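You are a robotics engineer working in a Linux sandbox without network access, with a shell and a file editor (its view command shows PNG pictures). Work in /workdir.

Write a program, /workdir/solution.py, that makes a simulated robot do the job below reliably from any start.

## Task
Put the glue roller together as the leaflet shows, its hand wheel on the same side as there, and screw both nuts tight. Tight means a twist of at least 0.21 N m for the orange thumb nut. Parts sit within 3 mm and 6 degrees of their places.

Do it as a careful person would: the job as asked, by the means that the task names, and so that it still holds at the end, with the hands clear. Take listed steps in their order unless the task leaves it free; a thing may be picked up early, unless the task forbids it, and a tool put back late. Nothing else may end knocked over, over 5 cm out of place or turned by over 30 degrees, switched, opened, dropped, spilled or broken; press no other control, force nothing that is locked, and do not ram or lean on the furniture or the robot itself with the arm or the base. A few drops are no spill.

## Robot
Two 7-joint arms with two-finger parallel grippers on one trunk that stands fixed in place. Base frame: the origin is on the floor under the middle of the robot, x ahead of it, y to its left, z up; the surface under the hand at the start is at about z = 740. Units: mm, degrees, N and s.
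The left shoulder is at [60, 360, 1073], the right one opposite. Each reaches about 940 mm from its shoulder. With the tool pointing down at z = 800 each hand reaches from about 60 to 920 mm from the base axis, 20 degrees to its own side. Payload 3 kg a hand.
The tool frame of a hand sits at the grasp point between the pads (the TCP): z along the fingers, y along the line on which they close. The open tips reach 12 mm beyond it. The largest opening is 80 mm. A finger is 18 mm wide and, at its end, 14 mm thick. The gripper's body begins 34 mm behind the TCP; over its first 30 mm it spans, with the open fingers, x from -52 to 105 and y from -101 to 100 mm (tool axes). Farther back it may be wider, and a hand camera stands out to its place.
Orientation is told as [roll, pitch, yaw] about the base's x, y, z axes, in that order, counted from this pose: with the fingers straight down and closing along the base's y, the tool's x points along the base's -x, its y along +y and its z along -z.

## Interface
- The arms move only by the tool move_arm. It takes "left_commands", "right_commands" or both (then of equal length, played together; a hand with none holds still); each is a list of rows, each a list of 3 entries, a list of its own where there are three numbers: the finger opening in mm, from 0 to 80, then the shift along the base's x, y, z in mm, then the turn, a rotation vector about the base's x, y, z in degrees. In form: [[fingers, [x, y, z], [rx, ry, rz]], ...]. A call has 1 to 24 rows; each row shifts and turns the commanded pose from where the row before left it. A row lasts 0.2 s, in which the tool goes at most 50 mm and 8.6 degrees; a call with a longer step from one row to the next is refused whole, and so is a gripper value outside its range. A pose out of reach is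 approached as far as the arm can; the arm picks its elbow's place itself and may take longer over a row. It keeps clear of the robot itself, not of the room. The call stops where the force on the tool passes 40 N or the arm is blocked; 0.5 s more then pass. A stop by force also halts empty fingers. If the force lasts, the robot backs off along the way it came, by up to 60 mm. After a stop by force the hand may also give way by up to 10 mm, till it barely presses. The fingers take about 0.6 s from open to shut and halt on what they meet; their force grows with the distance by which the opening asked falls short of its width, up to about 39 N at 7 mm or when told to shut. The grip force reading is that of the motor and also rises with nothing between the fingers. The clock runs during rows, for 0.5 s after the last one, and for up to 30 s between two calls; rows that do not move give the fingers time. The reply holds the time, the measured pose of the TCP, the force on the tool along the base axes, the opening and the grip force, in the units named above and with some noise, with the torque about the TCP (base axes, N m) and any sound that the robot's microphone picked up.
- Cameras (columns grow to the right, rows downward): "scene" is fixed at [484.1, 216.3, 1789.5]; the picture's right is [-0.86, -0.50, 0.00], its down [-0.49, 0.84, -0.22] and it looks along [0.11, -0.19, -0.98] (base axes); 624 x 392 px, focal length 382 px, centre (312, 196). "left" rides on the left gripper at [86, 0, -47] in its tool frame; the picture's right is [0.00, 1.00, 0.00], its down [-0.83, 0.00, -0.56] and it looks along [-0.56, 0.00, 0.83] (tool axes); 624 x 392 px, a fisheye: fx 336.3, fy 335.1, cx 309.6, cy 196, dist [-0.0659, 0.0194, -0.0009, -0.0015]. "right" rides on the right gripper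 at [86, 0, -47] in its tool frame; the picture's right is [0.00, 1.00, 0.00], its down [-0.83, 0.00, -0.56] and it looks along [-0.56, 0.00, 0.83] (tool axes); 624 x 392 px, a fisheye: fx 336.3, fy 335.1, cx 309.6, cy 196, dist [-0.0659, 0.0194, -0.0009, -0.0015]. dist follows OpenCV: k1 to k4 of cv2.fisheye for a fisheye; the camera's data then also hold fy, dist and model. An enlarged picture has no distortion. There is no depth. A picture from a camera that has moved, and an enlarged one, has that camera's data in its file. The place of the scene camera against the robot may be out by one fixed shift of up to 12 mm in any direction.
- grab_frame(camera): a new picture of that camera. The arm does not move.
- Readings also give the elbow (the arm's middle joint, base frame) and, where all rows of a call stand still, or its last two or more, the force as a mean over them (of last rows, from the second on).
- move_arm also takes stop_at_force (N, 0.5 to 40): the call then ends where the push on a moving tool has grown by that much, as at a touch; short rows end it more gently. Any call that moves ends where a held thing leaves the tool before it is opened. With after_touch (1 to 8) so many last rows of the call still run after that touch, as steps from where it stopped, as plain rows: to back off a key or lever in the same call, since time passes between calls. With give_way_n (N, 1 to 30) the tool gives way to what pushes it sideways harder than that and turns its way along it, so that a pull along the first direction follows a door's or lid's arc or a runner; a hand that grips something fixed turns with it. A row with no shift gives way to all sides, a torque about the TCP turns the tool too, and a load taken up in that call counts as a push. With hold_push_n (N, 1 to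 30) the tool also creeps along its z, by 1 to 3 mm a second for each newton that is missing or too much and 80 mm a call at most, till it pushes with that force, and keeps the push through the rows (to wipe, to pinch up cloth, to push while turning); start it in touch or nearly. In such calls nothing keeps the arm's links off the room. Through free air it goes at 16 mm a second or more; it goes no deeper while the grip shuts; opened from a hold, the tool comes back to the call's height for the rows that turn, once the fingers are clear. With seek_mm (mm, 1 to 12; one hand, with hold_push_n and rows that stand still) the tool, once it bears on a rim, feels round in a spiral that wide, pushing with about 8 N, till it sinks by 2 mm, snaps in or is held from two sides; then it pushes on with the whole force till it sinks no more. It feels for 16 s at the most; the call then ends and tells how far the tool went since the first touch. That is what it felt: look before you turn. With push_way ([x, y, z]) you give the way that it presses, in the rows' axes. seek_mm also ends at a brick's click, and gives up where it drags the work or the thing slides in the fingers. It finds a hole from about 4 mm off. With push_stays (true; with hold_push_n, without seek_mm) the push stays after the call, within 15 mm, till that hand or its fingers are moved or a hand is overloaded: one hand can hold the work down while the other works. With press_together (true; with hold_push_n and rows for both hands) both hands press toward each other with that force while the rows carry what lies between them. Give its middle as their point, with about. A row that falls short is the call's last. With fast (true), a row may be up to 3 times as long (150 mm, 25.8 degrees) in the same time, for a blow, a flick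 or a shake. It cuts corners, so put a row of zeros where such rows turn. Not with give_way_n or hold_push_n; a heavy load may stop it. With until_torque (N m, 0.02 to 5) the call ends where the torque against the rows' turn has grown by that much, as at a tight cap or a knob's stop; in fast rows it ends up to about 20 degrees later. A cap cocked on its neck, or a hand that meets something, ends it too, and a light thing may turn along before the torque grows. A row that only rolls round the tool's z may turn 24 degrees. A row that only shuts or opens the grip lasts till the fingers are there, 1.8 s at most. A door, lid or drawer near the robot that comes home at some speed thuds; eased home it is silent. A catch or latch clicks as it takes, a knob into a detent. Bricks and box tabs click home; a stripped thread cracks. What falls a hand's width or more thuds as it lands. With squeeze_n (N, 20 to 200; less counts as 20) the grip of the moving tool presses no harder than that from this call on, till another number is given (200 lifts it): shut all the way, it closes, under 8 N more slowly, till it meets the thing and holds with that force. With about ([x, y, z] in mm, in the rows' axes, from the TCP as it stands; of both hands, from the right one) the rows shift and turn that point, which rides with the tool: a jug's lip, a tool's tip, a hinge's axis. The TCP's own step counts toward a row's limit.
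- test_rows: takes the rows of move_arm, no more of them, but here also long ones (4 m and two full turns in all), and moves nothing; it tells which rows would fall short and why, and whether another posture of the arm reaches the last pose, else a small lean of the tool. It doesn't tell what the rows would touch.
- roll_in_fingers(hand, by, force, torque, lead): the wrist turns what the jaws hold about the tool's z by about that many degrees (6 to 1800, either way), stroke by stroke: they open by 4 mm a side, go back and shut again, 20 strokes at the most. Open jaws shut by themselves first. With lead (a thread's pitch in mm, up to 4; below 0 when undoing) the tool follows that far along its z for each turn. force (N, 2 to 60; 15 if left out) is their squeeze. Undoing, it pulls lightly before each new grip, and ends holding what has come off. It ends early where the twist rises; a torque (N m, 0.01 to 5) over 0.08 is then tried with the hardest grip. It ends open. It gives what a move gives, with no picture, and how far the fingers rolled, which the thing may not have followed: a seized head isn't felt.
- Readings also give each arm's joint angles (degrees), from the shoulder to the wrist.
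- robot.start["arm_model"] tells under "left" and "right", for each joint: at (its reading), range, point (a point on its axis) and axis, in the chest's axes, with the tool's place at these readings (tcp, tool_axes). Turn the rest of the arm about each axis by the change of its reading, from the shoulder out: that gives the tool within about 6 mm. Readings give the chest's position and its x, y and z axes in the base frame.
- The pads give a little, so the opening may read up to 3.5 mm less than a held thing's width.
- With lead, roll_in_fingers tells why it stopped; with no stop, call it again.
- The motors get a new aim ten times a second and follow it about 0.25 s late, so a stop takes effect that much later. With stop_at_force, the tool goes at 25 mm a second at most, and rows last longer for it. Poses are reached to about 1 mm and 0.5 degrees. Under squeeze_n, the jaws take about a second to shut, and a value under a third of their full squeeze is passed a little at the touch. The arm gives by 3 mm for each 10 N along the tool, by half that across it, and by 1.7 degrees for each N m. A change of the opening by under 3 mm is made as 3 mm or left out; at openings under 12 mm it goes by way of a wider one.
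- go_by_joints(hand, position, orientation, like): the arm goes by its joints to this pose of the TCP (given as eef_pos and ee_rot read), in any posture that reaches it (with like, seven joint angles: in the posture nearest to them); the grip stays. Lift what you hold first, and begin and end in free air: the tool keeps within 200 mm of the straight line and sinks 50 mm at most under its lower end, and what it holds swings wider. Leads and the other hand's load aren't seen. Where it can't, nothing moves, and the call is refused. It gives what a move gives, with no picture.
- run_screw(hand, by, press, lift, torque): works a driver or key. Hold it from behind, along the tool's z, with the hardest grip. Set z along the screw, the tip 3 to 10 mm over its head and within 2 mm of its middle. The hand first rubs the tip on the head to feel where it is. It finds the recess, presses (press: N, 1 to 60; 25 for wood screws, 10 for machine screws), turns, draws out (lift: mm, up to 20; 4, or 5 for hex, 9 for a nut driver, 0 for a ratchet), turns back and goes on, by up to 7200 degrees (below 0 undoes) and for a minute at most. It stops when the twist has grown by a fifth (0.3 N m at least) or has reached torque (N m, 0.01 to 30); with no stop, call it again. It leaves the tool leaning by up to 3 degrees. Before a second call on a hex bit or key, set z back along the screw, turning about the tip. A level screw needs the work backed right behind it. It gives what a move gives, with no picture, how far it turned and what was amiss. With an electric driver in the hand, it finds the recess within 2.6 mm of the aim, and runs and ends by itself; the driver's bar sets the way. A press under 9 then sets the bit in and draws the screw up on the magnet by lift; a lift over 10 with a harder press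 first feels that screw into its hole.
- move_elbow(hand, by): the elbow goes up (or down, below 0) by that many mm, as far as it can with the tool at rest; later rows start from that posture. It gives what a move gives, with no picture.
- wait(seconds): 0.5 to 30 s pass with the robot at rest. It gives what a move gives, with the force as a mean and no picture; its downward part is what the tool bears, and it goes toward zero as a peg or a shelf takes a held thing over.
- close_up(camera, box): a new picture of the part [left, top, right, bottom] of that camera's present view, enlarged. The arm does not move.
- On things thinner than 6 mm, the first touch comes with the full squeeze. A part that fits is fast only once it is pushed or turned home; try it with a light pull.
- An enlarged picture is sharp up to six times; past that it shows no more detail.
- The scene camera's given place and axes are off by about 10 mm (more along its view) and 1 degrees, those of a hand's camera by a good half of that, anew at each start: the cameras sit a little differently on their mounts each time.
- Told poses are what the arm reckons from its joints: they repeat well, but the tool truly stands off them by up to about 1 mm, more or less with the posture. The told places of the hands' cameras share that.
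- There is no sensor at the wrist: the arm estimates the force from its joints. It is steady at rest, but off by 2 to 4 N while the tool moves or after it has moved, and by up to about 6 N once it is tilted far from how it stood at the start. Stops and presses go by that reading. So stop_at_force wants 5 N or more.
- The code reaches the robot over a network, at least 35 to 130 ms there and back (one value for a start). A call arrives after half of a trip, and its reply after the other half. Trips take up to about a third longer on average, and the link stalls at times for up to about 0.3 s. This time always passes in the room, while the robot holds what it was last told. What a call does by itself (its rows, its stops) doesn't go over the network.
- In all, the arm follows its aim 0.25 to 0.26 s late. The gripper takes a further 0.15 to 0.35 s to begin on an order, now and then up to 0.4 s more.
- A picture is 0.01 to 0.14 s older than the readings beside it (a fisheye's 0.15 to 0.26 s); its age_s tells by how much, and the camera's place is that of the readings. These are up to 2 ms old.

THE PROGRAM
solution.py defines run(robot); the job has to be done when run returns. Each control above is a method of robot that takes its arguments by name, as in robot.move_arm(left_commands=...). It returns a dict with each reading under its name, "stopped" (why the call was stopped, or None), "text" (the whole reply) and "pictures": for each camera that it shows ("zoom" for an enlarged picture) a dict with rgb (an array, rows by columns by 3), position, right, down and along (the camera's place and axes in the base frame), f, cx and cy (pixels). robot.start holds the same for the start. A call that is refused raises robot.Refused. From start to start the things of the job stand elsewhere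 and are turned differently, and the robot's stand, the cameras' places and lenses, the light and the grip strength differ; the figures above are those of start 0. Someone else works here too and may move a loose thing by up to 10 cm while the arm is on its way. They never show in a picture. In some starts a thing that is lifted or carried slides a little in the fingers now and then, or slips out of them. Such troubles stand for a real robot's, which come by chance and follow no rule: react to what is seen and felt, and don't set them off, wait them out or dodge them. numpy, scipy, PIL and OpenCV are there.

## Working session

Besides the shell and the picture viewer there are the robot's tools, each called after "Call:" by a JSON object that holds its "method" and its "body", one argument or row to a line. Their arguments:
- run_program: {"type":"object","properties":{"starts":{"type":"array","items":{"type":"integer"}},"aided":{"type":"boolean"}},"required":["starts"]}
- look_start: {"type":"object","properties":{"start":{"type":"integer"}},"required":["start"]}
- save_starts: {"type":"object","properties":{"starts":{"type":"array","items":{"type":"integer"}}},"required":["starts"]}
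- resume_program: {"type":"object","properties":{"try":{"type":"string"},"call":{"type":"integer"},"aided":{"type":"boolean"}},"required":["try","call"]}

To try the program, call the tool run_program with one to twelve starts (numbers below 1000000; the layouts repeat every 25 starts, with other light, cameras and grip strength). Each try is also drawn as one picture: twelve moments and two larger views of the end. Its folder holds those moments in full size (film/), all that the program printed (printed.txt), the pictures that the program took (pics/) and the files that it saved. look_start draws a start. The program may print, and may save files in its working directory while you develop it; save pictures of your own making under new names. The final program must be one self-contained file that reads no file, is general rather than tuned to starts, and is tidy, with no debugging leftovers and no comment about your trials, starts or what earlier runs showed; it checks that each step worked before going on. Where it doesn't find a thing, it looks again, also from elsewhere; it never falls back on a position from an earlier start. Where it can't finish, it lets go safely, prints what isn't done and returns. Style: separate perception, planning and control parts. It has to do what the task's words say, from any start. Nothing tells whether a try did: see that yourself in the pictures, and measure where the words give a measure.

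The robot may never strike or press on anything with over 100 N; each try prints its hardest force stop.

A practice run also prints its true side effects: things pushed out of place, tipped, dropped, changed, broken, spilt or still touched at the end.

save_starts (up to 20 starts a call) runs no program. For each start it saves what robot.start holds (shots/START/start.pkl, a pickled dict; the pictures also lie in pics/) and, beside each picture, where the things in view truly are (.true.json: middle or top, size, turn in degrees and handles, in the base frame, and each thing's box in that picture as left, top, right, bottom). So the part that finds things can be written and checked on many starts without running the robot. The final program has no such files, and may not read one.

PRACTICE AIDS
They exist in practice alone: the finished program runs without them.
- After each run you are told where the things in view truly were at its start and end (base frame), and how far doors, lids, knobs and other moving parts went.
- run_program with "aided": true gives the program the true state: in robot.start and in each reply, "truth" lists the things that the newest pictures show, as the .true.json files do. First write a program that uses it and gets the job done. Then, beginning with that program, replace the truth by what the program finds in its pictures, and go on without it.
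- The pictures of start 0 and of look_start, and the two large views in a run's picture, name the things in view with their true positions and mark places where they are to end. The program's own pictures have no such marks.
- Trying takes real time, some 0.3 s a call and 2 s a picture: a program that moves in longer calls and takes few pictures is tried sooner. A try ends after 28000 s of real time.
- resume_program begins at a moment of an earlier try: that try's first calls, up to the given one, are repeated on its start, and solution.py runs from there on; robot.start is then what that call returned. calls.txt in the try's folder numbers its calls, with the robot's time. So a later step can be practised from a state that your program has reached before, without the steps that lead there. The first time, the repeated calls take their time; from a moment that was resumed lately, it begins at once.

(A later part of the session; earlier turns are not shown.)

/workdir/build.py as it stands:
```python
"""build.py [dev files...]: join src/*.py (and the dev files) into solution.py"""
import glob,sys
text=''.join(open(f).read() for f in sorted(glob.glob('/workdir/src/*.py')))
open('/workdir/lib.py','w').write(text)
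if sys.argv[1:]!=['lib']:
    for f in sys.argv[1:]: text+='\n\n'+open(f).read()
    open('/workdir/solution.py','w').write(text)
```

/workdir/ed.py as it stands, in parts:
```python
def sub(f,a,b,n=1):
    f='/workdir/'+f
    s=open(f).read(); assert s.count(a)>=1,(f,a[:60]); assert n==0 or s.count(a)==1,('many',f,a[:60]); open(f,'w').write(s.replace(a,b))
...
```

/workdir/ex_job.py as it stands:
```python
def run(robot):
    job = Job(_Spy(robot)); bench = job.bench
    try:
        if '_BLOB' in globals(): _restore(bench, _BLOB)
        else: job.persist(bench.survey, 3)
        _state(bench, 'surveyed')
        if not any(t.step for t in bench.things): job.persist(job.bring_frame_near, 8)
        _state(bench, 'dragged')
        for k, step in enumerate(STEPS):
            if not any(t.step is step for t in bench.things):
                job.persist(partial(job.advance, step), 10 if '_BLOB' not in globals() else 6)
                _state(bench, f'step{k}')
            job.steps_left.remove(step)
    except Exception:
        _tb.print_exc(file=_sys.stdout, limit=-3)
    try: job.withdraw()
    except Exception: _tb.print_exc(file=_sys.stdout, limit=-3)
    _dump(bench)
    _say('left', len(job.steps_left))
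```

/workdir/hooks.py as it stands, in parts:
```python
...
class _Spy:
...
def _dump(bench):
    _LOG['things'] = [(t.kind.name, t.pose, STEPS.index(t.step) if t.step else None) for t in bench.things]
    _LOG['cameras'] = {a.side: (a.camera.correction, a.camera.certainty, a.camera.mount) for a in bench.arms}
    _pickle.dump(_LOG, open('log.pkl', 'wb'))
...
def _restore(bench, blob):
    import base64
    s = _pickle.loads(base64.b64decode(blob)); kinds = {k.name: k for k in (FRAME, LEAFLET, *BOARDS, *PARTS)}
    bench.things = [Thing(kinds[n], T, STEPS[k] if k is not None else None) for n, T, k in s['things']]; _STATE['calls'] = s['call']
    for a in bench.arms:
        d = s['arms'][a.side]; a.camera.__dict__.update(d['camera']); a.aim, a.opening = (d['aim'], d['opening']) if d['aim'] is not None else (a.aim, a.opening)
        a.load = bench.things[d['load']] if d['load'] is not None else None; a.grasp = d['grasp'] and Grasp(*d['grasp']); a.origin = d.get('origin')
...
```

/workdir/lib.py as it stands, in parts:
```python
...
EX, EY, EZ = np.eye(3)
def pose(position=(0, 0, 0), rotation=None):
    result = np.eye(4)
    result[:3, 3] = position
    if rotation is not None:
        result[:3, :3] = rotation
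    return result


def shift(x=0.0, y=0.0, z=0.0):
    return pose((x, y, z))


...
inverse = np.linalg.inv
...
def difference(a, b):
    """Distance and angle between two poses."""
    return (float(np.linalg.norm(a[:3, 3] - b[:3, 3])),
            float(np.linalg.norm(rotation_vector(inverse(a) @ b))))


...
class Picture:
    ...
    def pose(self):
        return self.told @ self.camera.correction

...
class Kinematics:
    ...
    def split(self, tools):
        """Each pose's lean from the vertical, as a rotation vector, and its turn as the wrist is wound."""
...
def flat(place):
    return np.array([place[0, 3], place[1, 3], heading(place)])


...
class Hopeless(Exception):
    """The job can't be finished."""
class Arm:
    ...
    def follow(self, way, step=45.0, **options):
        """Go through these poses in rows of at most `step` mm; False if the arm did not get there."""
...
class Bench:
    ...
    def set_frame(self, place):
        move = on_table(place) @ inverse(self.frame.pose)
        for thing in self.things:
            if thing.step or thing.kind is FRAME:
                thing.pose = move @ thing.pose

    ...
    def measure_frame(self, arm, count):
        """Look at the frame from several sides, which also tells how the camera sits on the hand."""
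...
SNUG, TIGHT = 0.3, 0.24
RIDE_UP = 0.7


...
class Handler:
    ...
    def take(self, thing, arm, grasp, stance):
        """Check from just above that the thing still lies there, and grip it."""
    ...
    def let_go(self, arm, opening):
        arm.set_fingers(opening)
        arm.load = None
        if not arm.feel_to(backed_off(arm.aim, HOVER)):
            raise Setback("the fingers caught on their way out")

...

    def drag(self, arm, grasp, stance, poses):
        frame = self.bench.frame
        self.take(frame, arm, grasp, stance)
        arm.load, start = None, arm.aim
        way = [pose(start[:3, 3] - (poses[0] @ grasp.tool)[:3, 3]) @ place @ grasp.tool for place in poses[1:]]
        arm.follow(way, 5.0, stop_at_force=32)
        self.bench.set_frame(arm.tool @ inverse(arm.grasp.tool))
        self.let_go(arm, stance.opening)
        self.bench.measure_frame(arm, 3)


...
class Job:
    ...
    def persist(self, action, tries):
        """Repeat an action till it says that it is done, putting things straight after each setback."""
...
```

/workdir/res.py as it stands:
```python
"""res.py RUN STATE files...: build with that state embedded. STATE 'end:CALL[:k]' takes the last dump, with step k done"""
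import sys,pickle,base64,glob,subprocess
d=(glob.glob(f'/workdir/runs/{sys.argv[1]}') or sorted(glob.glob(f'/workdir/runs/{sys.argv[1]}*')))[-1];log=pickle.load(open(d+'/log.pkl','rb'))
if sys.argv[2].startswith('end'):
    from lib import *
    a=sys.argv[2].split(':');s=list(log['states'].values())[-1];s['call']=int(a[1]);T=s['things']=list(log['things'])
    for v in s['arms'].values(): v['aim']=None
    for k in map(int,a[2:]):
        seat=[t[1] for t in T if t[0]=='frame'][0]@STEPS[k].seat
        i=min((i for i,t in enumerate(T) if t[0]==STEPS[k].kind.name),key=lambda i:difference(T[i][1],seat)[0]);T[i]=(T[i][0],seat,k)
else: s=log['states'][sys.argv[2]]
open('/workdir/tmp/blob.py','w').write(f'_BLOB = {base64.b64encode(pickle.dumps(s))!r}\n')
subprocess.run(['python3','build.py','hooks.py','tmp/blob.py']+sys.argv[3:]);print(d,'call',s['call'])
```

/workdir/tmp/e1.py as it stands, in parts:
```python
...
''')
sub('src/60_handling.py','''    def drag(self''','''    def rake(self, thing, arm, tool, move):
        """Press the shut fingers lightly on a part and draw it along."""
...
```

Call:
{"method": "resume_program", "body": {
  "try": "038_start216",
  "call": 164
}}

```text
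start 216: the program ran to its end; ended at 2325 s after 531 calls; force stops 6, the hardest at 40 N; side effects: none; picture: runs/044_start216/film.png
truly, at the start (base frame, mm): glue roller frame middle [774.0, -20.0, 804.0], turned -110.0 degrees; glue trough middle [567.0, 293.0, 762.0], turned 118.0 degrees; steel glue roller middle [798.0, 247.0, 778.0], turned -90.0 degrees; rubber pressure roller middle [710.0, 260.0, 772.0], turned -90.0 degrees; bronze bottom bearing middle [700.0, -228.0, 757.0], turned -87.0 degrees; tall nylon bearing middle [835.0, -187.0, 769.0], turned -129.0 degrees; blue cap bearing middle [796.0, -321.0, 757.0], turned -90.0 degrees; bridge bar middle [543.0, -312.0, 744.0], turned 60.0 degrees; bronze bottom bearing middle [854.0, -318.0, 753.0], turned 144.0 degrees; tall nylon bearing middle [829.0, -255.0, 769.0], turned -24.0 degrees; blue cap bearing middle [624.0, -342.0, 757.0], turned -147.0 degrees; bridge bar middle [713.0, -383.0, 752.0], turned -90.0 degrees; feed table middle [570.0, -194.0, 759.0], turned -41.0 degrees; orange thumb nut middle [643.0, -413.0, 756.0], turned 118.0 degrees; orange thumb nut middle [862.0, -374.0, 748.0], turned 52.0 degrees; roller board middle [708.0, 250.0, 761.0], turned -90.0 degrees
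truly, at the end (base frame, mm): glue roller frame middle [671.0, 41.0, 808.0], turned -106.0 degrees; glue trough middle [566.0, 301.0, 761.0], turned 118.0 degrees; steel glue roller middle [799.0, 251.0, 778.0], turned -91.0 degrees; rubber pressure roller middle [711.0, 266.0, 772.0], turned -91.0 degrees; bronze bottom bearing middle [700.0, -228.0, 757.0], turned -87.0 degrees; tall nylon bearing middle [835.0, -187.0, 769.0], turned -129.0 degrees; blue cap bearing middle [796.0, -321.0, 757.0], turned -90.0 degrees; bridge bar middle [543.0, -312.0, 744.0], turned 60.0 degrees; bronze bottom bearing middle [854.0, -318.0, 753.0], turned 144.0 degrees; tall nylon bearing middle [829.0, -255.0, 769.0], turned -24.0 degrees; blue cap bearing middle [624.0, -342.0, 757.0], turned -147.0 degrees; bridge bar middle [713.0, -383.0, 752.0], turned -90.0 degrees; feed table middle [570.0, -194.0, 759.0], turned -41.0 degrees; orange thumb nut middle [643.0, -413.0, 756.0], turned 118.0 degrees; orange thumb nut middle [862.0, -374.0, 748.0], turned 52.0 degrees; bearing board middle [708.0, -290.0, 744.0], turned -90.0 degrees
```

```bash
cd /workdir && grep "lift\|drag\|STOPPED\|now\|take ->" runs/044_start216/log.txt | cut -c1-260
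```

```text
[164 0s r2] drag [ 791.4  -25.5 -110.2] to [ 782.4  -13.5 -114.7]
[174 267s r15] take -> gap 11.9 F[-0.4 -1.3  1.3] M[ 0.1 -0.  -0.1] tcp[ 72.2 -20.7 108.2]
[187 287s r32] drag -> [ 785.1  -20.6 -115.1]
[187 287s r34] drag [ 785.1  -20.6 -115.1] to [ 756.6  -36.7 -124.4]
[196 302s r43] take -> gap 11.9 F[-0.2 -2.   1.2] M[ 0.2 -0.   0. ] tcp[ 72.2 -21.2 107.9]
[209 322s r61] drag -> [ 761.4  -36.4 -124.7]
[209 322s r62] drag [ 761.4  -36.4 -124.7] to [ 752.4  -26.2 -129.8]
[219 338s r72] take -> gap 11.9 F[ 0.1 -1.   1.4] M[0.2 0.  0. ] tcp[ 72.4 -20.9 108.2]
[232 358s r88] drag -> [ 754.3  -32.3 -130. ]
[244 381s r104] take -> gap 11.9 F[-0.4 -0.1  1.7] M[ 0.1 -0.   0.1] tcp[-72.3 -22.6 107.5]
[248 393s r119] STOPPED move_arm stopped in row 6 (left hand): the force on the tool passed its limit at 40 N (the readings are from after the stop); the commanded pose is now the mea
[249 395s r121] STOPPED move_arm stopped in row 5 (left hand): the force on the tool passed its limit at 40 N (the readings are from after the stop); the commanded pose is now the mea
[254 416s r145] STOPPED move_arm stopped in row 11 (left hand): the force on the tool passed its limit at 40 N (the readings are from after the stop); the commanded pose is now the me
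[259 436s r167] STOPPED move_arm stopped in row 8 (left hand): touch
[260 437s r168] STOPPED move_arm stopped in row 4 (left hand): the force on the tool passed its limit at 40 N (the readings are from after the stop); the commanded pose is now the mea
[261 439s r170] STOPPED move_arm stopped in row 6 (left hand): touch
[262 441s r173] STOPPED move_arm stopped in row 8 (left hand): the force on the tool passed its limit at 40 N (the readings are from after the stop); the commanded pose is now the mea
[268 466s r199] STOPPED move_arm stopped in row 11 (left hand): the held thing left the tool; the commanded pose is now the measured one
[274 490s r218] STOPPED move_arm stopped in row 6 (left hand): the force on the tool passed its limit at 40 N (the readings are from after the stop); the commanded pose is now the mea
[302 625s r307] lift 0 stops 9 ['ool passed its limit a', 'ool passed its limit a', 'tool passed its limit ', 'ool changed by as much', 'ool passed its limit a', 'ool changed by as much', 'ool passed its limit a', 'ft the tool; the comma', 'ool passed its limi
[351 860s r457] lift 2.5 stops 0 [] [ 0.4  0.7 -0.   0. ] [-16.2  -4.4   7.4   0. ] [779.1  31.7 852.9]
[400 1095s r611] lift 0 stops 0 [] [ 0.3  1.3 -0.3  0. ] [-16.3  -4.2   6.6   0. ] [778.9  32.3 850.5]
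[449 1330s r763] lift 2.5 stops 0 [] [ 0.4  1.4 -0.2  0. ] [-15.3  -1.5   5.5   0. ] [779.5  33.5 852.1]
[498 1564s r897] lift 5 stops 0 [] [0.5 2.2 0.3 0. ] [-0.8  1.9  0.6  0. ] [783.7  37.2 852.4]
[552 1650s r953] take -> gap 11.9 F[-0.8  1.3 -0.4] M[-0.3 -0.1  0. ] tcp[-72.2 -20.5 107.6]
[555 1662s r964] STOPPED move_arm stopped in row 24 (left hand): touch
[558 1671s r973] STOPPED move_arm stopped in row 7 (left hand): touch
[561 1686s r988] STOPPED move_arm stopped in row 23 (left hand): touch
[564 1697s r999] STOPPED move_arm stopped in row 19 (left hand): touch
[573 1740s r1036] STOPPED move_arm stopped in row 14 (left hand): the held thing left the tool; the commanded pose is now the measured one
[582 1786s r1063] lift 0 stops 5 ['tool changed by as muc', 'ool changed by as much', 'tool changed by as muc', 'tool changed by as muc', 'ft the tool; the comma'] [ 4.   8.4 -0.7  8. ] [-11.2  -4.6   1.    7. ] [704.5  80.5 848.4]
[607 1916s r1134] lift 2.5 stops 0 [] [0.1 1.9 0.  0. ] [-6.2  1.   1.5  0. ] [706.4  84.8 851. ]
[632 2046s r1197] lift 0 stops 0 [] [ 0.6  1.6 -0.3  0. ] [-5.6  1.2  1.   0. ] [706.4  83.9 848.3]
[657 2176s r1272] lift 2.5 stops 0 [] [ 0.6  1.5 -0.4  0. ] [-4.   1.4  0.7  0. ] [707.   84.4 850.5]
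[682 2306s r1350] lift 5 stops 0 [] [0.7 1.8 0.5 0. ] [-2.2  1.2  1.1  0. ] [707.4  85.5 853.8]
```

```bash
cd /workdir && cat > tmp/ex_drag.py <<'EOF'
_old_drag = Handler.drag
_LIFTS = [2.5, 2.5, 2.5, 1.2, 1.2, 0, 0]
def _drag(self, arm, grasp, stance, poses):
    if len(poses) < 9: return _old_drag(self, arm, grasp, stance, poses)
    frame = self.bench.frame
    self.take(frame, arm, grasp, stance)
    arm.load, start = None, arm.aim
    if not _LIFTS: raise Hopeless('done')
    lift = _LIFTS.pop(0)
    way = [pose(start[:3, 3] + lift * EZ - (poses[0] @ grasp.tool)[:3, 3]) @ place @ grasp.tool for place in poses]
    arm.follow(way[:1], 1)
    stops, forces = [], []
    for rep in range(3):
        for w in (way[1:], way[-2::-1]):
            while not arm.follow(w, 5.0, stop_at_force=32):
                stops.append(arm.stopped[:70].split(':')[1][-22:])
                k = np.argmin([difference(x, arm.tool)[0] for x in w]); w = w[k:]
                if len(stops) > 10 or arm.gap < 9: raise Hopeless('stops')
            forces.append(np.r_[arm.force, arm.gap])
    _say('lift', lift, 'stops', len(stops), stops, np.array(forces)[::2].mean(0), np.array(forces)[1::2].mean(0), arm.tool[:3, 3])
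    arm.follow([shift(z=start[2, 3] - arm.aim[2, 3]) @ arm.aim], 1)
    self.bench.set_frame(arm.tool @ inverse(arm.grasp.tool))
    self.let_go(arm, stance.opening)
    self.bench.measure_frame(arm, 3)
    _say('now', flat(self.bench.frame.pose), 'wanted', flat(poses[0]))
Handler.drag = _drag
def run(robot):
    job = Job(_Spy(robot)); bench = job.bench
    _restore(bench, _BLOB)
    try: job.persist(job.bring_frame_near, 14)
    except Hopeless as e: _say(e)
    _dump(bench)
EOF
./py res.py 038_start216 surveyed tmp/ex_drag.py
```

```text
/workdir/runs/038_start216 call 164
```

Call:
{"method": "resume_program", "body": {
  "try": "038_start216",
  "call": 164
}}

```text
start 216: the program ran to its end; ended at 1170 s after 435 calls; force stops 0; side effects: none; picture: runs/045_start216/film.png
truly, at the start (base frame, mm): glue roller frame middle [774.0, -20.0, 804.0], turned -110.0 degrees; glue trough middle [567.0, 293.0, 762.0], turned 118.0 degrees; steel glue roller middle [798.0, 247.0, 778.0], turned -90.0 degrees; rubber pressure roller middle [710.0, 260.0, 772.0], turned -90.0 degrees; bronze bottom bearing middle [700.0, -228.0, 757.0], turned -87.0 degrees; tall nylon bearing middle [835.0, -187.0, 769.0], turned -129.0 degrees; blue cap bearing middle [796.0, -321.0, 757.0], turned -90.0 degrees; bridge bar middle [543.0, -312.0, 744.0], turned 60.0 degrees; bronze bottom bearing middle [854.0, -318.0, 753.0], turned 144.0 degrees; tall nylon bearing middle [829.0, -255.0, 769.0], turned -24.0 degrees; blue cap bearing middle [624.0, -342.0, 757.0], turned -147.0 degrees; bridge bar middle [713.0, -383.0, 752.0], turned -90.0 degrees; feed table middle [570.0, -194.0, 759.0], turned -41.0 degrees; orange thumb nut middle [643.0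, -413.0, 756.0], turned 118.0 degrees; orange thumb nut middle [862.0, -374.0, 748.0], turned 52.0 degrees; roller board middle [708.0, 250.0, 761.0], turned -90.0 degrees
truly, at the end (base frame, mm): glue roller frame middle [664.0, -8.0, 804.0], turned -106.0 degrees; glue trough middle [567.0, 293.0, 762.0], turned 118.0 degrees; steel glue roller middle [798.0, 247.0, 778.0], turned -90.0 degrees; rubber pressure roller middle [710.0, 260.0, 772.0], turned -90.0 degrees; bronze bottom bearing middle [700.0, -228.0, 757.0], turned -87.0 degrees; tall nylon bearing middle [835.0, -187.0, 769.0], turned -129.0 degrees; blue cap bearing middle [796.0, -321.0, 757.0], turned -90.0 degrees; bridge bar middle [543.0, -312.0, 744.0], turned 60.0 degrees; bronze bottom bearing middle [854.0, -318.0, 753.0], turned 144.0 degrees; tall nylon bearing middle [829.0, -255.0, 769.0], turned -24.0 degrees; blue cap bearing middle [624.0, -342.0, 757.0], turned -147.0 degrees; bridge bar middle [713.0, -383.0, 752.0], turned -90.0 degrees; feed table middle [570.0, -194.0, 759.0], turned -41.0 degrees; orange thumb nut middle [643.0, -413.0, 756.0], turned 118.0 degrees; orange thumb nut middle [862.0, -374.0, 748.0], turned 52.0 degrees; bearing board middle [708.0, -290.0, 744.0], turned -90.0 degrees
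```

```bash
cd /workdir && grep "lift\|drag\|STOPPED\|now\|take ->" runs/045_start216/log.txt | cut -c1-220
```

```text
[164 0s r2] drag [ 791.4  -25.5 -110.2] to [ 782.4  -13.5 -114.7]
[174 266s r15] take -> gap 11.9 F[-0.5  0.   0.3] M[-0.   0.  -0.2] tcp[ 72.2 -20.7 108.2]
[187 287s r33] drag -> [ 784.7  -21.  -115.4]
[187 287s r34] drag [ 784.7  -21.  -115.4] to [ 756.1  -37.1 -124.6]
[197 302s r45] take -> gap 11.9 F[ 0.8 -1.6 -0.3] M[0.2 0.4 0.2] tcp[ 72.4 -20.1 107.8]
[210 323s r64] drag -> [ 759.9  -36.1 -125.3]
[222 348s r84] take -> gap 11.9 F[-1.6  1.2  0.1] M[-0.  -0.1 -0.2] tcp[-72.4 -22.4 107.5]
[235 401s r141] lift 2.5 stops 0 [] [ 9.4  6.4 -1.3 11.9] [-8.9  2.6 -0.3 12.5] [780.8  31.9 847.4]
[250 426s r161] now [ 741.5  -29.4 -130.9] wanted [ 759.9  -36.1 -125.3]
[250 426s r162] drag [ 741.5  -29.4 -130.9] to [ 750.4  -39.4 -125.7]
[262 449s r179] take -> gap 11.9 F[-0.1 -0.3  0.2] M[0.  0.  0.1] tcp[ 72.5 -20.7 107.9]
[275 469s r197] drag -> [ 746.4  -36.1 -125.9]
[286 491s r213] take -> gap 11.9 F[0.1 0.2 1.4] M[ 0.  -0.   0.1] tcp[-72.2 -20.2 107.3]
[299 544s r269] lift 2.5 stops 0 [] [ 7.1  5.1 -5.9 11.9] [-8.4  2.2 -4.5 12.7] [768.8  31.2 847.6]
[314 570s r292] now [ 728.4  -29.4 -131.5] wanted [ 746.4  -36.1 -125.9]
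[314 570s r293] drag [ 728.4  -29.4 -131.5] to [ 743.7  -25.6 -126.7]
[326 594s r310] take -> gap 11.9 F[0.4 0.9 0.7] M[ 0.1 -0.1  0.1] tcp[ 72.6 -21.  107.8]
[339 614s r328] drag -> [ 740.   -28.6 -127.1]
[350 636s r346] take -> gap 11.9 F[-1.1  1.2  1. ] M[-0.2 -0.1 -0.1] tcp[-72.2 -20.6 108. ]
[363 685s r401] lift 2.5 stops 0 [] [ 8.3  5.4 -2.  11.9] [-10.    2.3   0.2  12.6] [763.8  38.1 847.9]
[378 711s r422] now [ 723.4  -22.5 -132.4] wanted [ 740.   -28.6 -127.1]
[378 711s r424] drag [ 723.4  -22.5 -132.4] to [ 747.1  -34.2 -121.5]
[390 735s r440] take -> gap 11.9 F[ 0.8 -1.3  1.5] M[ 0.4 -0.1  0.1] tcp[ 72.5 -20.7 107.8]
[403 756s r456] drag -> [ 741.9  -32.6 -121.2]
[414 778s r471] take -> gap 11.9 F[-0.6  1.3  0.6] M[-0.1 -0.5  0. ] tcp[-72.3 -20.5 107.6]
[426 819s r510] STOPPED move_arm stopped in row 4 (left hand): touch
[428 826s r516] lift 1.2 stops 1 ['ool changed by as much'] [ 9.2  4.7 -0.4 11.9] [-8.1  6.3 -0.4 12.3] [758.   37.1 847.8]
[443 852s r536] now [ 725.7  -28.9 -126.9] wanted [ 741.9  -32.6 -121.2]
[443 852s r538] drag [ 725.7  -28.9 -126.9] to [ 752.7  -32.1 -116. ]
[455 875s r554] take -> gap 11.9 F[ 1.1 -1.1  0.2] M[ 0.4  0.  -0.1] tcp[ 72.1 -21.2 107.5]
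[456 877s r556] STOPPED move_arm stopped in row 6 (right hand): touch
[469 897s r573] drag -> [ 739.1  -31.8 -120.1]
[480 921s r591] take -> gap 11.9 F[-1.   1.6 -0.8] M[-0.1 -0.1  0.1] tcp[-71.6 -21.  107.4]
[484 932s r603] STOPPED move_arm stopped in row 8 (left hand): touch
[494 968s r644] lift 1.2 stops 1 ['ool changed by as much'] [ 8.4  5.5 -3.1 11.9] [-8.4  8.4 -0.9 12.2] [753.7  40.4 847. ]
[509 994s r665] now [ 725.9  -27.2 -123.3] wanted [ 739.1  -31.8 -120.1]
[518 1008s r677] take -> gap 11.9 F[-1.   0.2  1.1] M[-0.1 -0.1  0.3] tcp[-72.2 -20.6 108.5]
[526 1031s r702] STOPPED move_arm stopped in row 6 (left hand): touch
[531 1046s r718] STOPPED move_arm stopped in row 6 (left hand): touch
[533 1052s r724] lift 0 stops 2 ['ool changed by as much', 'ool changed by as much'] [10.   6.7 -0.7 11.9] [-9.   6.1 -0.5 12.2] [743.5  43.6 846.1]
[548 1078s r744] now [ 710.4  -21.4 -126.8] wanted [ 725.9  -27.2 -123.3]
[548 1078s r746] drag [ 710.4  -21.4 -126.8] to [ 733.4  -34.3 -116. ]
[560 1102s r761] take -> gap 11.9 F[-0.7 -1.1 -0.3] M[0.  0.1 0.2] tcp[ 72.3 -20.4 108.2]
[561 1103s r763] STOPPED move_arm stopped in row 5 (right hand): touch
[574 1123s r779] drag -> [ 716.3  -25.7 -122.6]
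[574 1123s r781] drag [ 716.3  -25.7 -122.6] to [ 675.4  -18.1 -107.5]
[585 1147s r797] take -> gap 11.9 F[-1.   2.2  0.1] M[-0.2 -0.1  0.1] tcp[-72.1 -20.5 107.6]
[599 1170s r817] drag -> [ 681.2  -13.1 -106.3]
```

```bash
cd /workdir && grep -E "^(22[0-9]|23[0-7]) " runs/045_start216/moves.txt | cut -c1-220
```

```text
220 l 5 [  0.   0. -21.] [-0. -0.  0.] open 30 {'stop_at_force': 12.0} | at [783.5  34.9 851.9] lag [ 0.8 -0.  -0.4] [ 0.  -0.   0.1] F [0.5 0.3 1.2] M [0.1 0.1 0.1] 0.06 gap 30.4 q [16 53 10 75 -8 38 -8] 
221 l 3 [ 0.  0. -4.] [0. 0. 0.] open 30 {'stop_at_force': 7.0} | at [782.8  35.2 847.8] lag [ 0.1  0.3 -0.5] [-0.  -0.   0.1] F [-1.2  0.8  0.6] M [ 0.2 -0.1  0. ] 0.03 gap 30.4 q [16 54 10 75 -8 38 -8] 
222 l 1 [0 0 0] [0 0 0] open 0 {} | at [783.   35.1 847.5] lag [ 0.3  0.2 -0.8] [0.1 0.1 0. ] F [-1.6  1.2  0.1] M [-0.  -0.1 -0.2] -0.22 gap 11.9 q [16 54 10 75 -8 38 -8] 
223 l 3 [0.  0.  2.5] [-0.   0.  -0.2] open 0 {} | at [783.   35.1 847.5] lag [ 0.3  0.2 -3.3] [0.1 0.1 0.2] F [-1.7  1.4 -3.5] M [ 0.2  0.  -0. ] -0.04 gap 11.9 q [16 54 10 75 -8 38 -8] 
224 l 24 [-80.6  13.6   0. ] [ 0.  -0.  19.9] open 0 {'stop_at_force': 32} | at [706.2  52.8 848.2] lag [62.9 -4.9 -2.6] [ -0.1   0.  -15. ] F [ 9.6  3.8 -6.1] M [-0.1  0.4  0.3] 0.26 gap 11.9 q [ 24  40   1 100  -8  26 
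225 l 14 [-58.8   9.2   0. ] [ 0.   0.  16.3] open 0 {'stop_at_force': 32} | at [647.9  61.8 848.5] lag [ 4.6  4.1 -2.3] [-0.1 -0.2  1.3] F [ 9.1  6.3 -3.2] M [ 0.2 -0.2  0.6] 0.63 gap 11.9 q [ 35  32  -8 113  -9  22  39
226 l 24 [ 98.8 -15.7   0. ] [ -0.    0.  -26.6] open 0 {'stop_at_force': 32} | at [741.7  44.2 847.7] lag [-41.    9.3  -3.1] [0.2 0.1 8.4] F [-4.4  7.7  1.6] M [-0.1 -0.1 -0.8] -0.78 gap 12.2 q [19 46  7 89 -8 31  2] 
227 l 12 [40.6 -7.1  0. ] [ 0.  -0.  -9.6] open 0 {'stop_at_force': 32} | at [781.3  34.6 847.5] lag [-1.4 -0.3 -3.3] [-0.2  0.3 -1. ] F [-8.7  4.4  0.2] M [ 0.  -0.1 -0.7] -0.65 gap 12.6 q [ 16  54  11  75  -8  38 -10] 
228 l 24 [-80.6  13.6   0. ] [-0.   0.  19.9] open 0 {'stop_at_force': 32} | at [706.   51.3 848.4] lag [62.7 -6.4 -2.4] [ -0.   -0.1 -15.3] F [ 7.9  5.7 -2.3] M [ 0.  -0.1  0.4] 0.39 gap 11.9 q [ 25  40   1 100  -8  26 
229 l 14 [-58.8   9.2   0. ] [ 0.   0.  16.3] open 0 {'stop_at_force': 32} | at [647.1  59.8 848.8] lag [ 3.8  2.1 -2. ] [-0.  -0.   1.2] F [10.5  7.1 -0.9] M [ 0.2 -0.1  0.7] 0.69 gap 11.9 q [ 35  32  -8 112  -9  23  39
230 l 24 [ 98.8 -15.7   0. ] [ -0.    0.  -26.6] open 0 {'stop_at_force': 32} | at [742.1  43.2 848.1] lag [-40.6   8.3  -2.7] [0.1 0.2 8.7] F [-5.3  7.7 -1. ] M [-0.1 -0.1 -0.5] -0.51 gap 12.2 q [19 46  7 89 -8 31  3] 
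231 l 12 [40.6 -7.1  0. ] [ 0.   0.  -9.6] open 0 {'stop_at_force': 32} | at [781.2  32.7 847.4] lag [-1.5 -2.2 -3.4] [-0.1  0.2 -0.9] F [-7.9  3.3 -0.3] M [-0.  -0.1 -0.5] -0.54 gap 12.6 q [16 54 11 75 -8 38 -9] 
232 l 24 [-80.6  13.6   0. ] [ 0.   0.  19.9] open 0 {'stop_at_force': 32} | at [705.7  51.8 848.5] lag [62.4 -5.9 -2.3] [ -0.   -0.1 -15.4] F [ 7.5  4.7 -0.2] M [0.1 0.1 0.3] 0.26 gap 11.9 q [ 25  40   1 100  -8  26  18
233 l 14 [-58.8   9.2   0. ] [-0.   0.  16.3] open 0 {'stop_at_force': 32} | at [647.9  60.  848.8] lag [ 4.6  2.3 -2. ] [-0.1 -0.4  0.9] F [8.6 5.9 0.2] M [-0.2  0.1  0.5] 0.51 gap 11.9 q [ 35  32  -8 113 -10  22  39] 
234 l 24 [ 98.8 -15.7   0. ] [ -0.   -0.  -26.6] open 0 {'stop_at_force': 32} | at [742.  43. 848.] lag [-40.7   8.1  -2.8] [-0.1  0.2  8.9] F [-6.9  9.5  0.2] M [-0.4 -0.3 -0.6] -0.59 gap 12.2 q [19 46  7 89 -8 31  3] 
235 l 12 [40.6 -7.1  0. ] [-0.  -0.  -9.6] open 0 {'stop_at_force': 32} | at [780.8  31.9 847.4] lag [-1.9 -3.  -3.4] [-0.2  0.3 -0.6] F [-10.2   0.1  -0.7] M [-0.1 -0.3 -0.2] -0.23 gap 12.2 q [16 54 11 75 -8 38 -9] 
236 l 3 [ 0.   0.  -2.5] [ 0. -0. -0.] open 0 {} | at [780.8  31.9 847.4] lag [-1.9 -3.  -0.9] [-0.2  0.2 -0.7] F [-12.4   0.8   0.1] M [-0.1 -0.2 -0.2] -0.23 gap 12.2 q [16 54 11 75 -8 38 -9] 
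237 l 1 [0 0 0] [0 0 0] open 30 {} | at [781.   31.5 847.7] lag [-1.7 -3.4 -0.6] [-0.3  0.1 -0.9] F [-0.1  0.6  0.8] M [ 0.  -0.1  0.1] 0.07 gap 30.4 q [16 54 11 75 -8 37 -9] 
```

```bash
cd /workdir && cat > tmp/e.py <<'EOF'
from ed import *
sub('60_handling','''    def drag(self, arm, grasp, stance, poses):
        frame = self.bench.frame
        self.take(frame, arm, grasp, stance)
        arm.load, start = None, arm.aim
        way = [pose(start[:3, 3] - (poses[0] @ grasp.tool)[:3, 3]) @ place @ grasp.tool for place in poses[1:]]
        arm.follow(way, 5.0, stop_at_force=32)
''','''    def drag(self, arm, grasp, stance, poses):
        """Slide the frame through these poses, bearing some of its weight so that it glides."""
        self.take(self.bench.frame, arm, grasp, stance)
        arm.load, start = None, arm.aim[:3, 3] + EASING * EZ
        arm.follow([pose(start - (poses[0] @ grasp.tool)[:3, 3]) @ place @ grasp.tool for place in poses], 5.0,
                   stop_at_force=32)
        arm.follow([shift(z=start[2] - EASING - arm.aim[2, 3]) @ arm.aim])
''')
sub('60_handling','RIDE_UP = 0.7\n','RIDE_UP, EASING = 0.7, 3.0\n')
EOF
cat ed.py; ./py tmp/e.py; python3 build.py lib; (time ./py drops.py 11 1) 2>&1 | cut -c1-220
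```

```text
def sub(f,a,b,n=1):
    f='/workdir/'+f
    s=open(f).read(); assert s.count(a)>=1,(f,a[:60]); assert n==0 or s.count(a)==1,('many',f,a[:60]); open(f,'w').write(s.replace(a,b))
def cut(f,a,b,new):
    """replace from the start of a up to (not including) b"""
    f='/workdir/'+f
    s=open(f).read(); assert s.count(a)==1,(f,a[:60],s.count(a)); i=s.index(a); j=s.index(b,i+len(a)) if b else len(s); open(f,'w').write(s[:i]+new+s[j:])
{'glue trough': 796, 'bronze bearing': 1466, 'steel roller': 66, 'nylon bearing': 1422, 'rubber roller': 40, 'blue cap': 1458, 'bridge bar': 1201, 'thumb nut': 172, 'feed table': 1253}
glue trough [1. 0. 0.] ok1 ok1 ok1
glue trough [0. 1. 0.] ok1 ok1 ok1
glue trough [0. 0. 1.] ok0 ok0 ok0
glue trough [ 0.  0. -1.] NO(180,180,180,180,180,180,180,180)@[202 -94] ok1 ok1
bronze bearing [1. 0. 0.] ok1 ok1 ok1
bronze bearing [0. 1. 0.] ok1 ok1 ok2
bronze bearing [0. 0. 1.] ok0 ok0 ok0
bronze bearing [ 0.  0. -1.] ok(r180,90) ok2 ok2
steel roller [0. 0. 1.] ok0 ok0 ok0
nylon bearing [1. 0. 0.] ok2 ok1 ok1
nylon bearing [0. 1. 0.] ok1 ok1 NO()@[-228   -1]
nylon bearing [0. 0. 1.] ok0 ok0 ok0
rubber roller [0. 0. 1.] ok0 ok0 ok0
blue cap [1. 0. 0.] NO()@[-10 -57] ok1 ok2
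blue cap [0. 1. 0.] ok1 ok1 ok0
blue cap [0. 0. 1.] ok0 NO()@[-67 -61] ok0
blue cap [ 0.  0. -1.] ok2 ok2 ok2
bridge bar [1. 0. 0.] ok(r90,30) ok1 ok1
bridge bar [0. 1. 0.] ok1 ok1 ok0
bridge bar [0. 0. 1.] ok0 ok0 ok0
thumb nut [1.  0.3 0. ] ok1 ok1 ok(r90,27)
thumb nut [0.6 0.4 0.7] ok0 ok1 ok0
thumb nut [0. 0. 1.] ok0 ok0 ok1
thumb nut [ 0.  0. -1.] ok2 ok2 ok2
feed table [0. 0. 1.] ok0 ok0 ok0
feed table [-0.2  0.  -1. ] NO(168,168,168,168,168,168,168,168)@[-148  119] ok1 ok1

real	2m40.969s
user	2m39.514s
sys	0m0.601sTraceback (most recent call last):
  File "/workdir/tmp/e.py", line 2, in <module>
    sub('60_handling','''    def drag(self, arm, grasp, stance, poses):
    ~~~^^^^^^^^^^^^^^^^^^^^^^^^^^^^^^^^^^^^^^^^^^^^^^^^^^^^^^^^^^^^^^^^
            frame = self.bench.frame
            ^^^^^^^^^^^^^^^^^^^^^^^^
    ...<10 lines>...
            arm.follow([shift(z=start[2] - EASING - arm.aim[2, 3]) @ arm.aim])
            ^^^^^^^^^^^^^^^^^^^^^^^^^^^^^^^^^^^^^^^^^^^^^^^^^^^^^^^^^^^^^^^^^^
    ''')
    ^^^^
  File "/workdir/ed.py", line 3, in sub
    s=open(f).read(); assert s.count(a)>=1,(f,a[:60]); assert n==0 or s.count(a)==1,('many',f,a[:60]); open(f,'w').write(s.replace(a,b))
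      ~~~~^^^
FileNotFoundError: [Errno 2] No such file or directory: '/workdir/60_handling'
```

```bash
cd /workdir && sed -i "s#'60_handling'#'src/60_handling.py'#g" tmp/e.py && ./py tmp/e.py && python3 build.py hooks.py ex_job.py && tail -14 src/60_handling.py
```

```text
        arm.follow([pose(move) @ arm.aim], 4, stop_at_force=20)
        thing.pose = pose(move) @ thing.pose
        self.let_go(arm, stance.opening)

    def drag(self, arm, grasp, stance, poses):
        """Slide the frame through these poses, bearing some of its weight so that it glides."""
        self.take(self.bench.frame, arm, grasp, stance)
        arm.load, start = None, arm.aim[:3, 3] + EASING * EZ
        arm.follow([pose(start - (poses[0] @ grasp.tool)[:3, 3]) @ place @ grasp.tool for place in poses], 5.0,
                   stop_at_force=32)
        arm.follow([shift(z=start[2] - EASING - arm.aim[2, 3]) @ arm.aim])
        self.bench.set_frame(arm.tool @ inverse(arm.grasp.tool))
        self.let_go(arm, stance.opening)
        self.bench.measure_frame(arm, 3)
```

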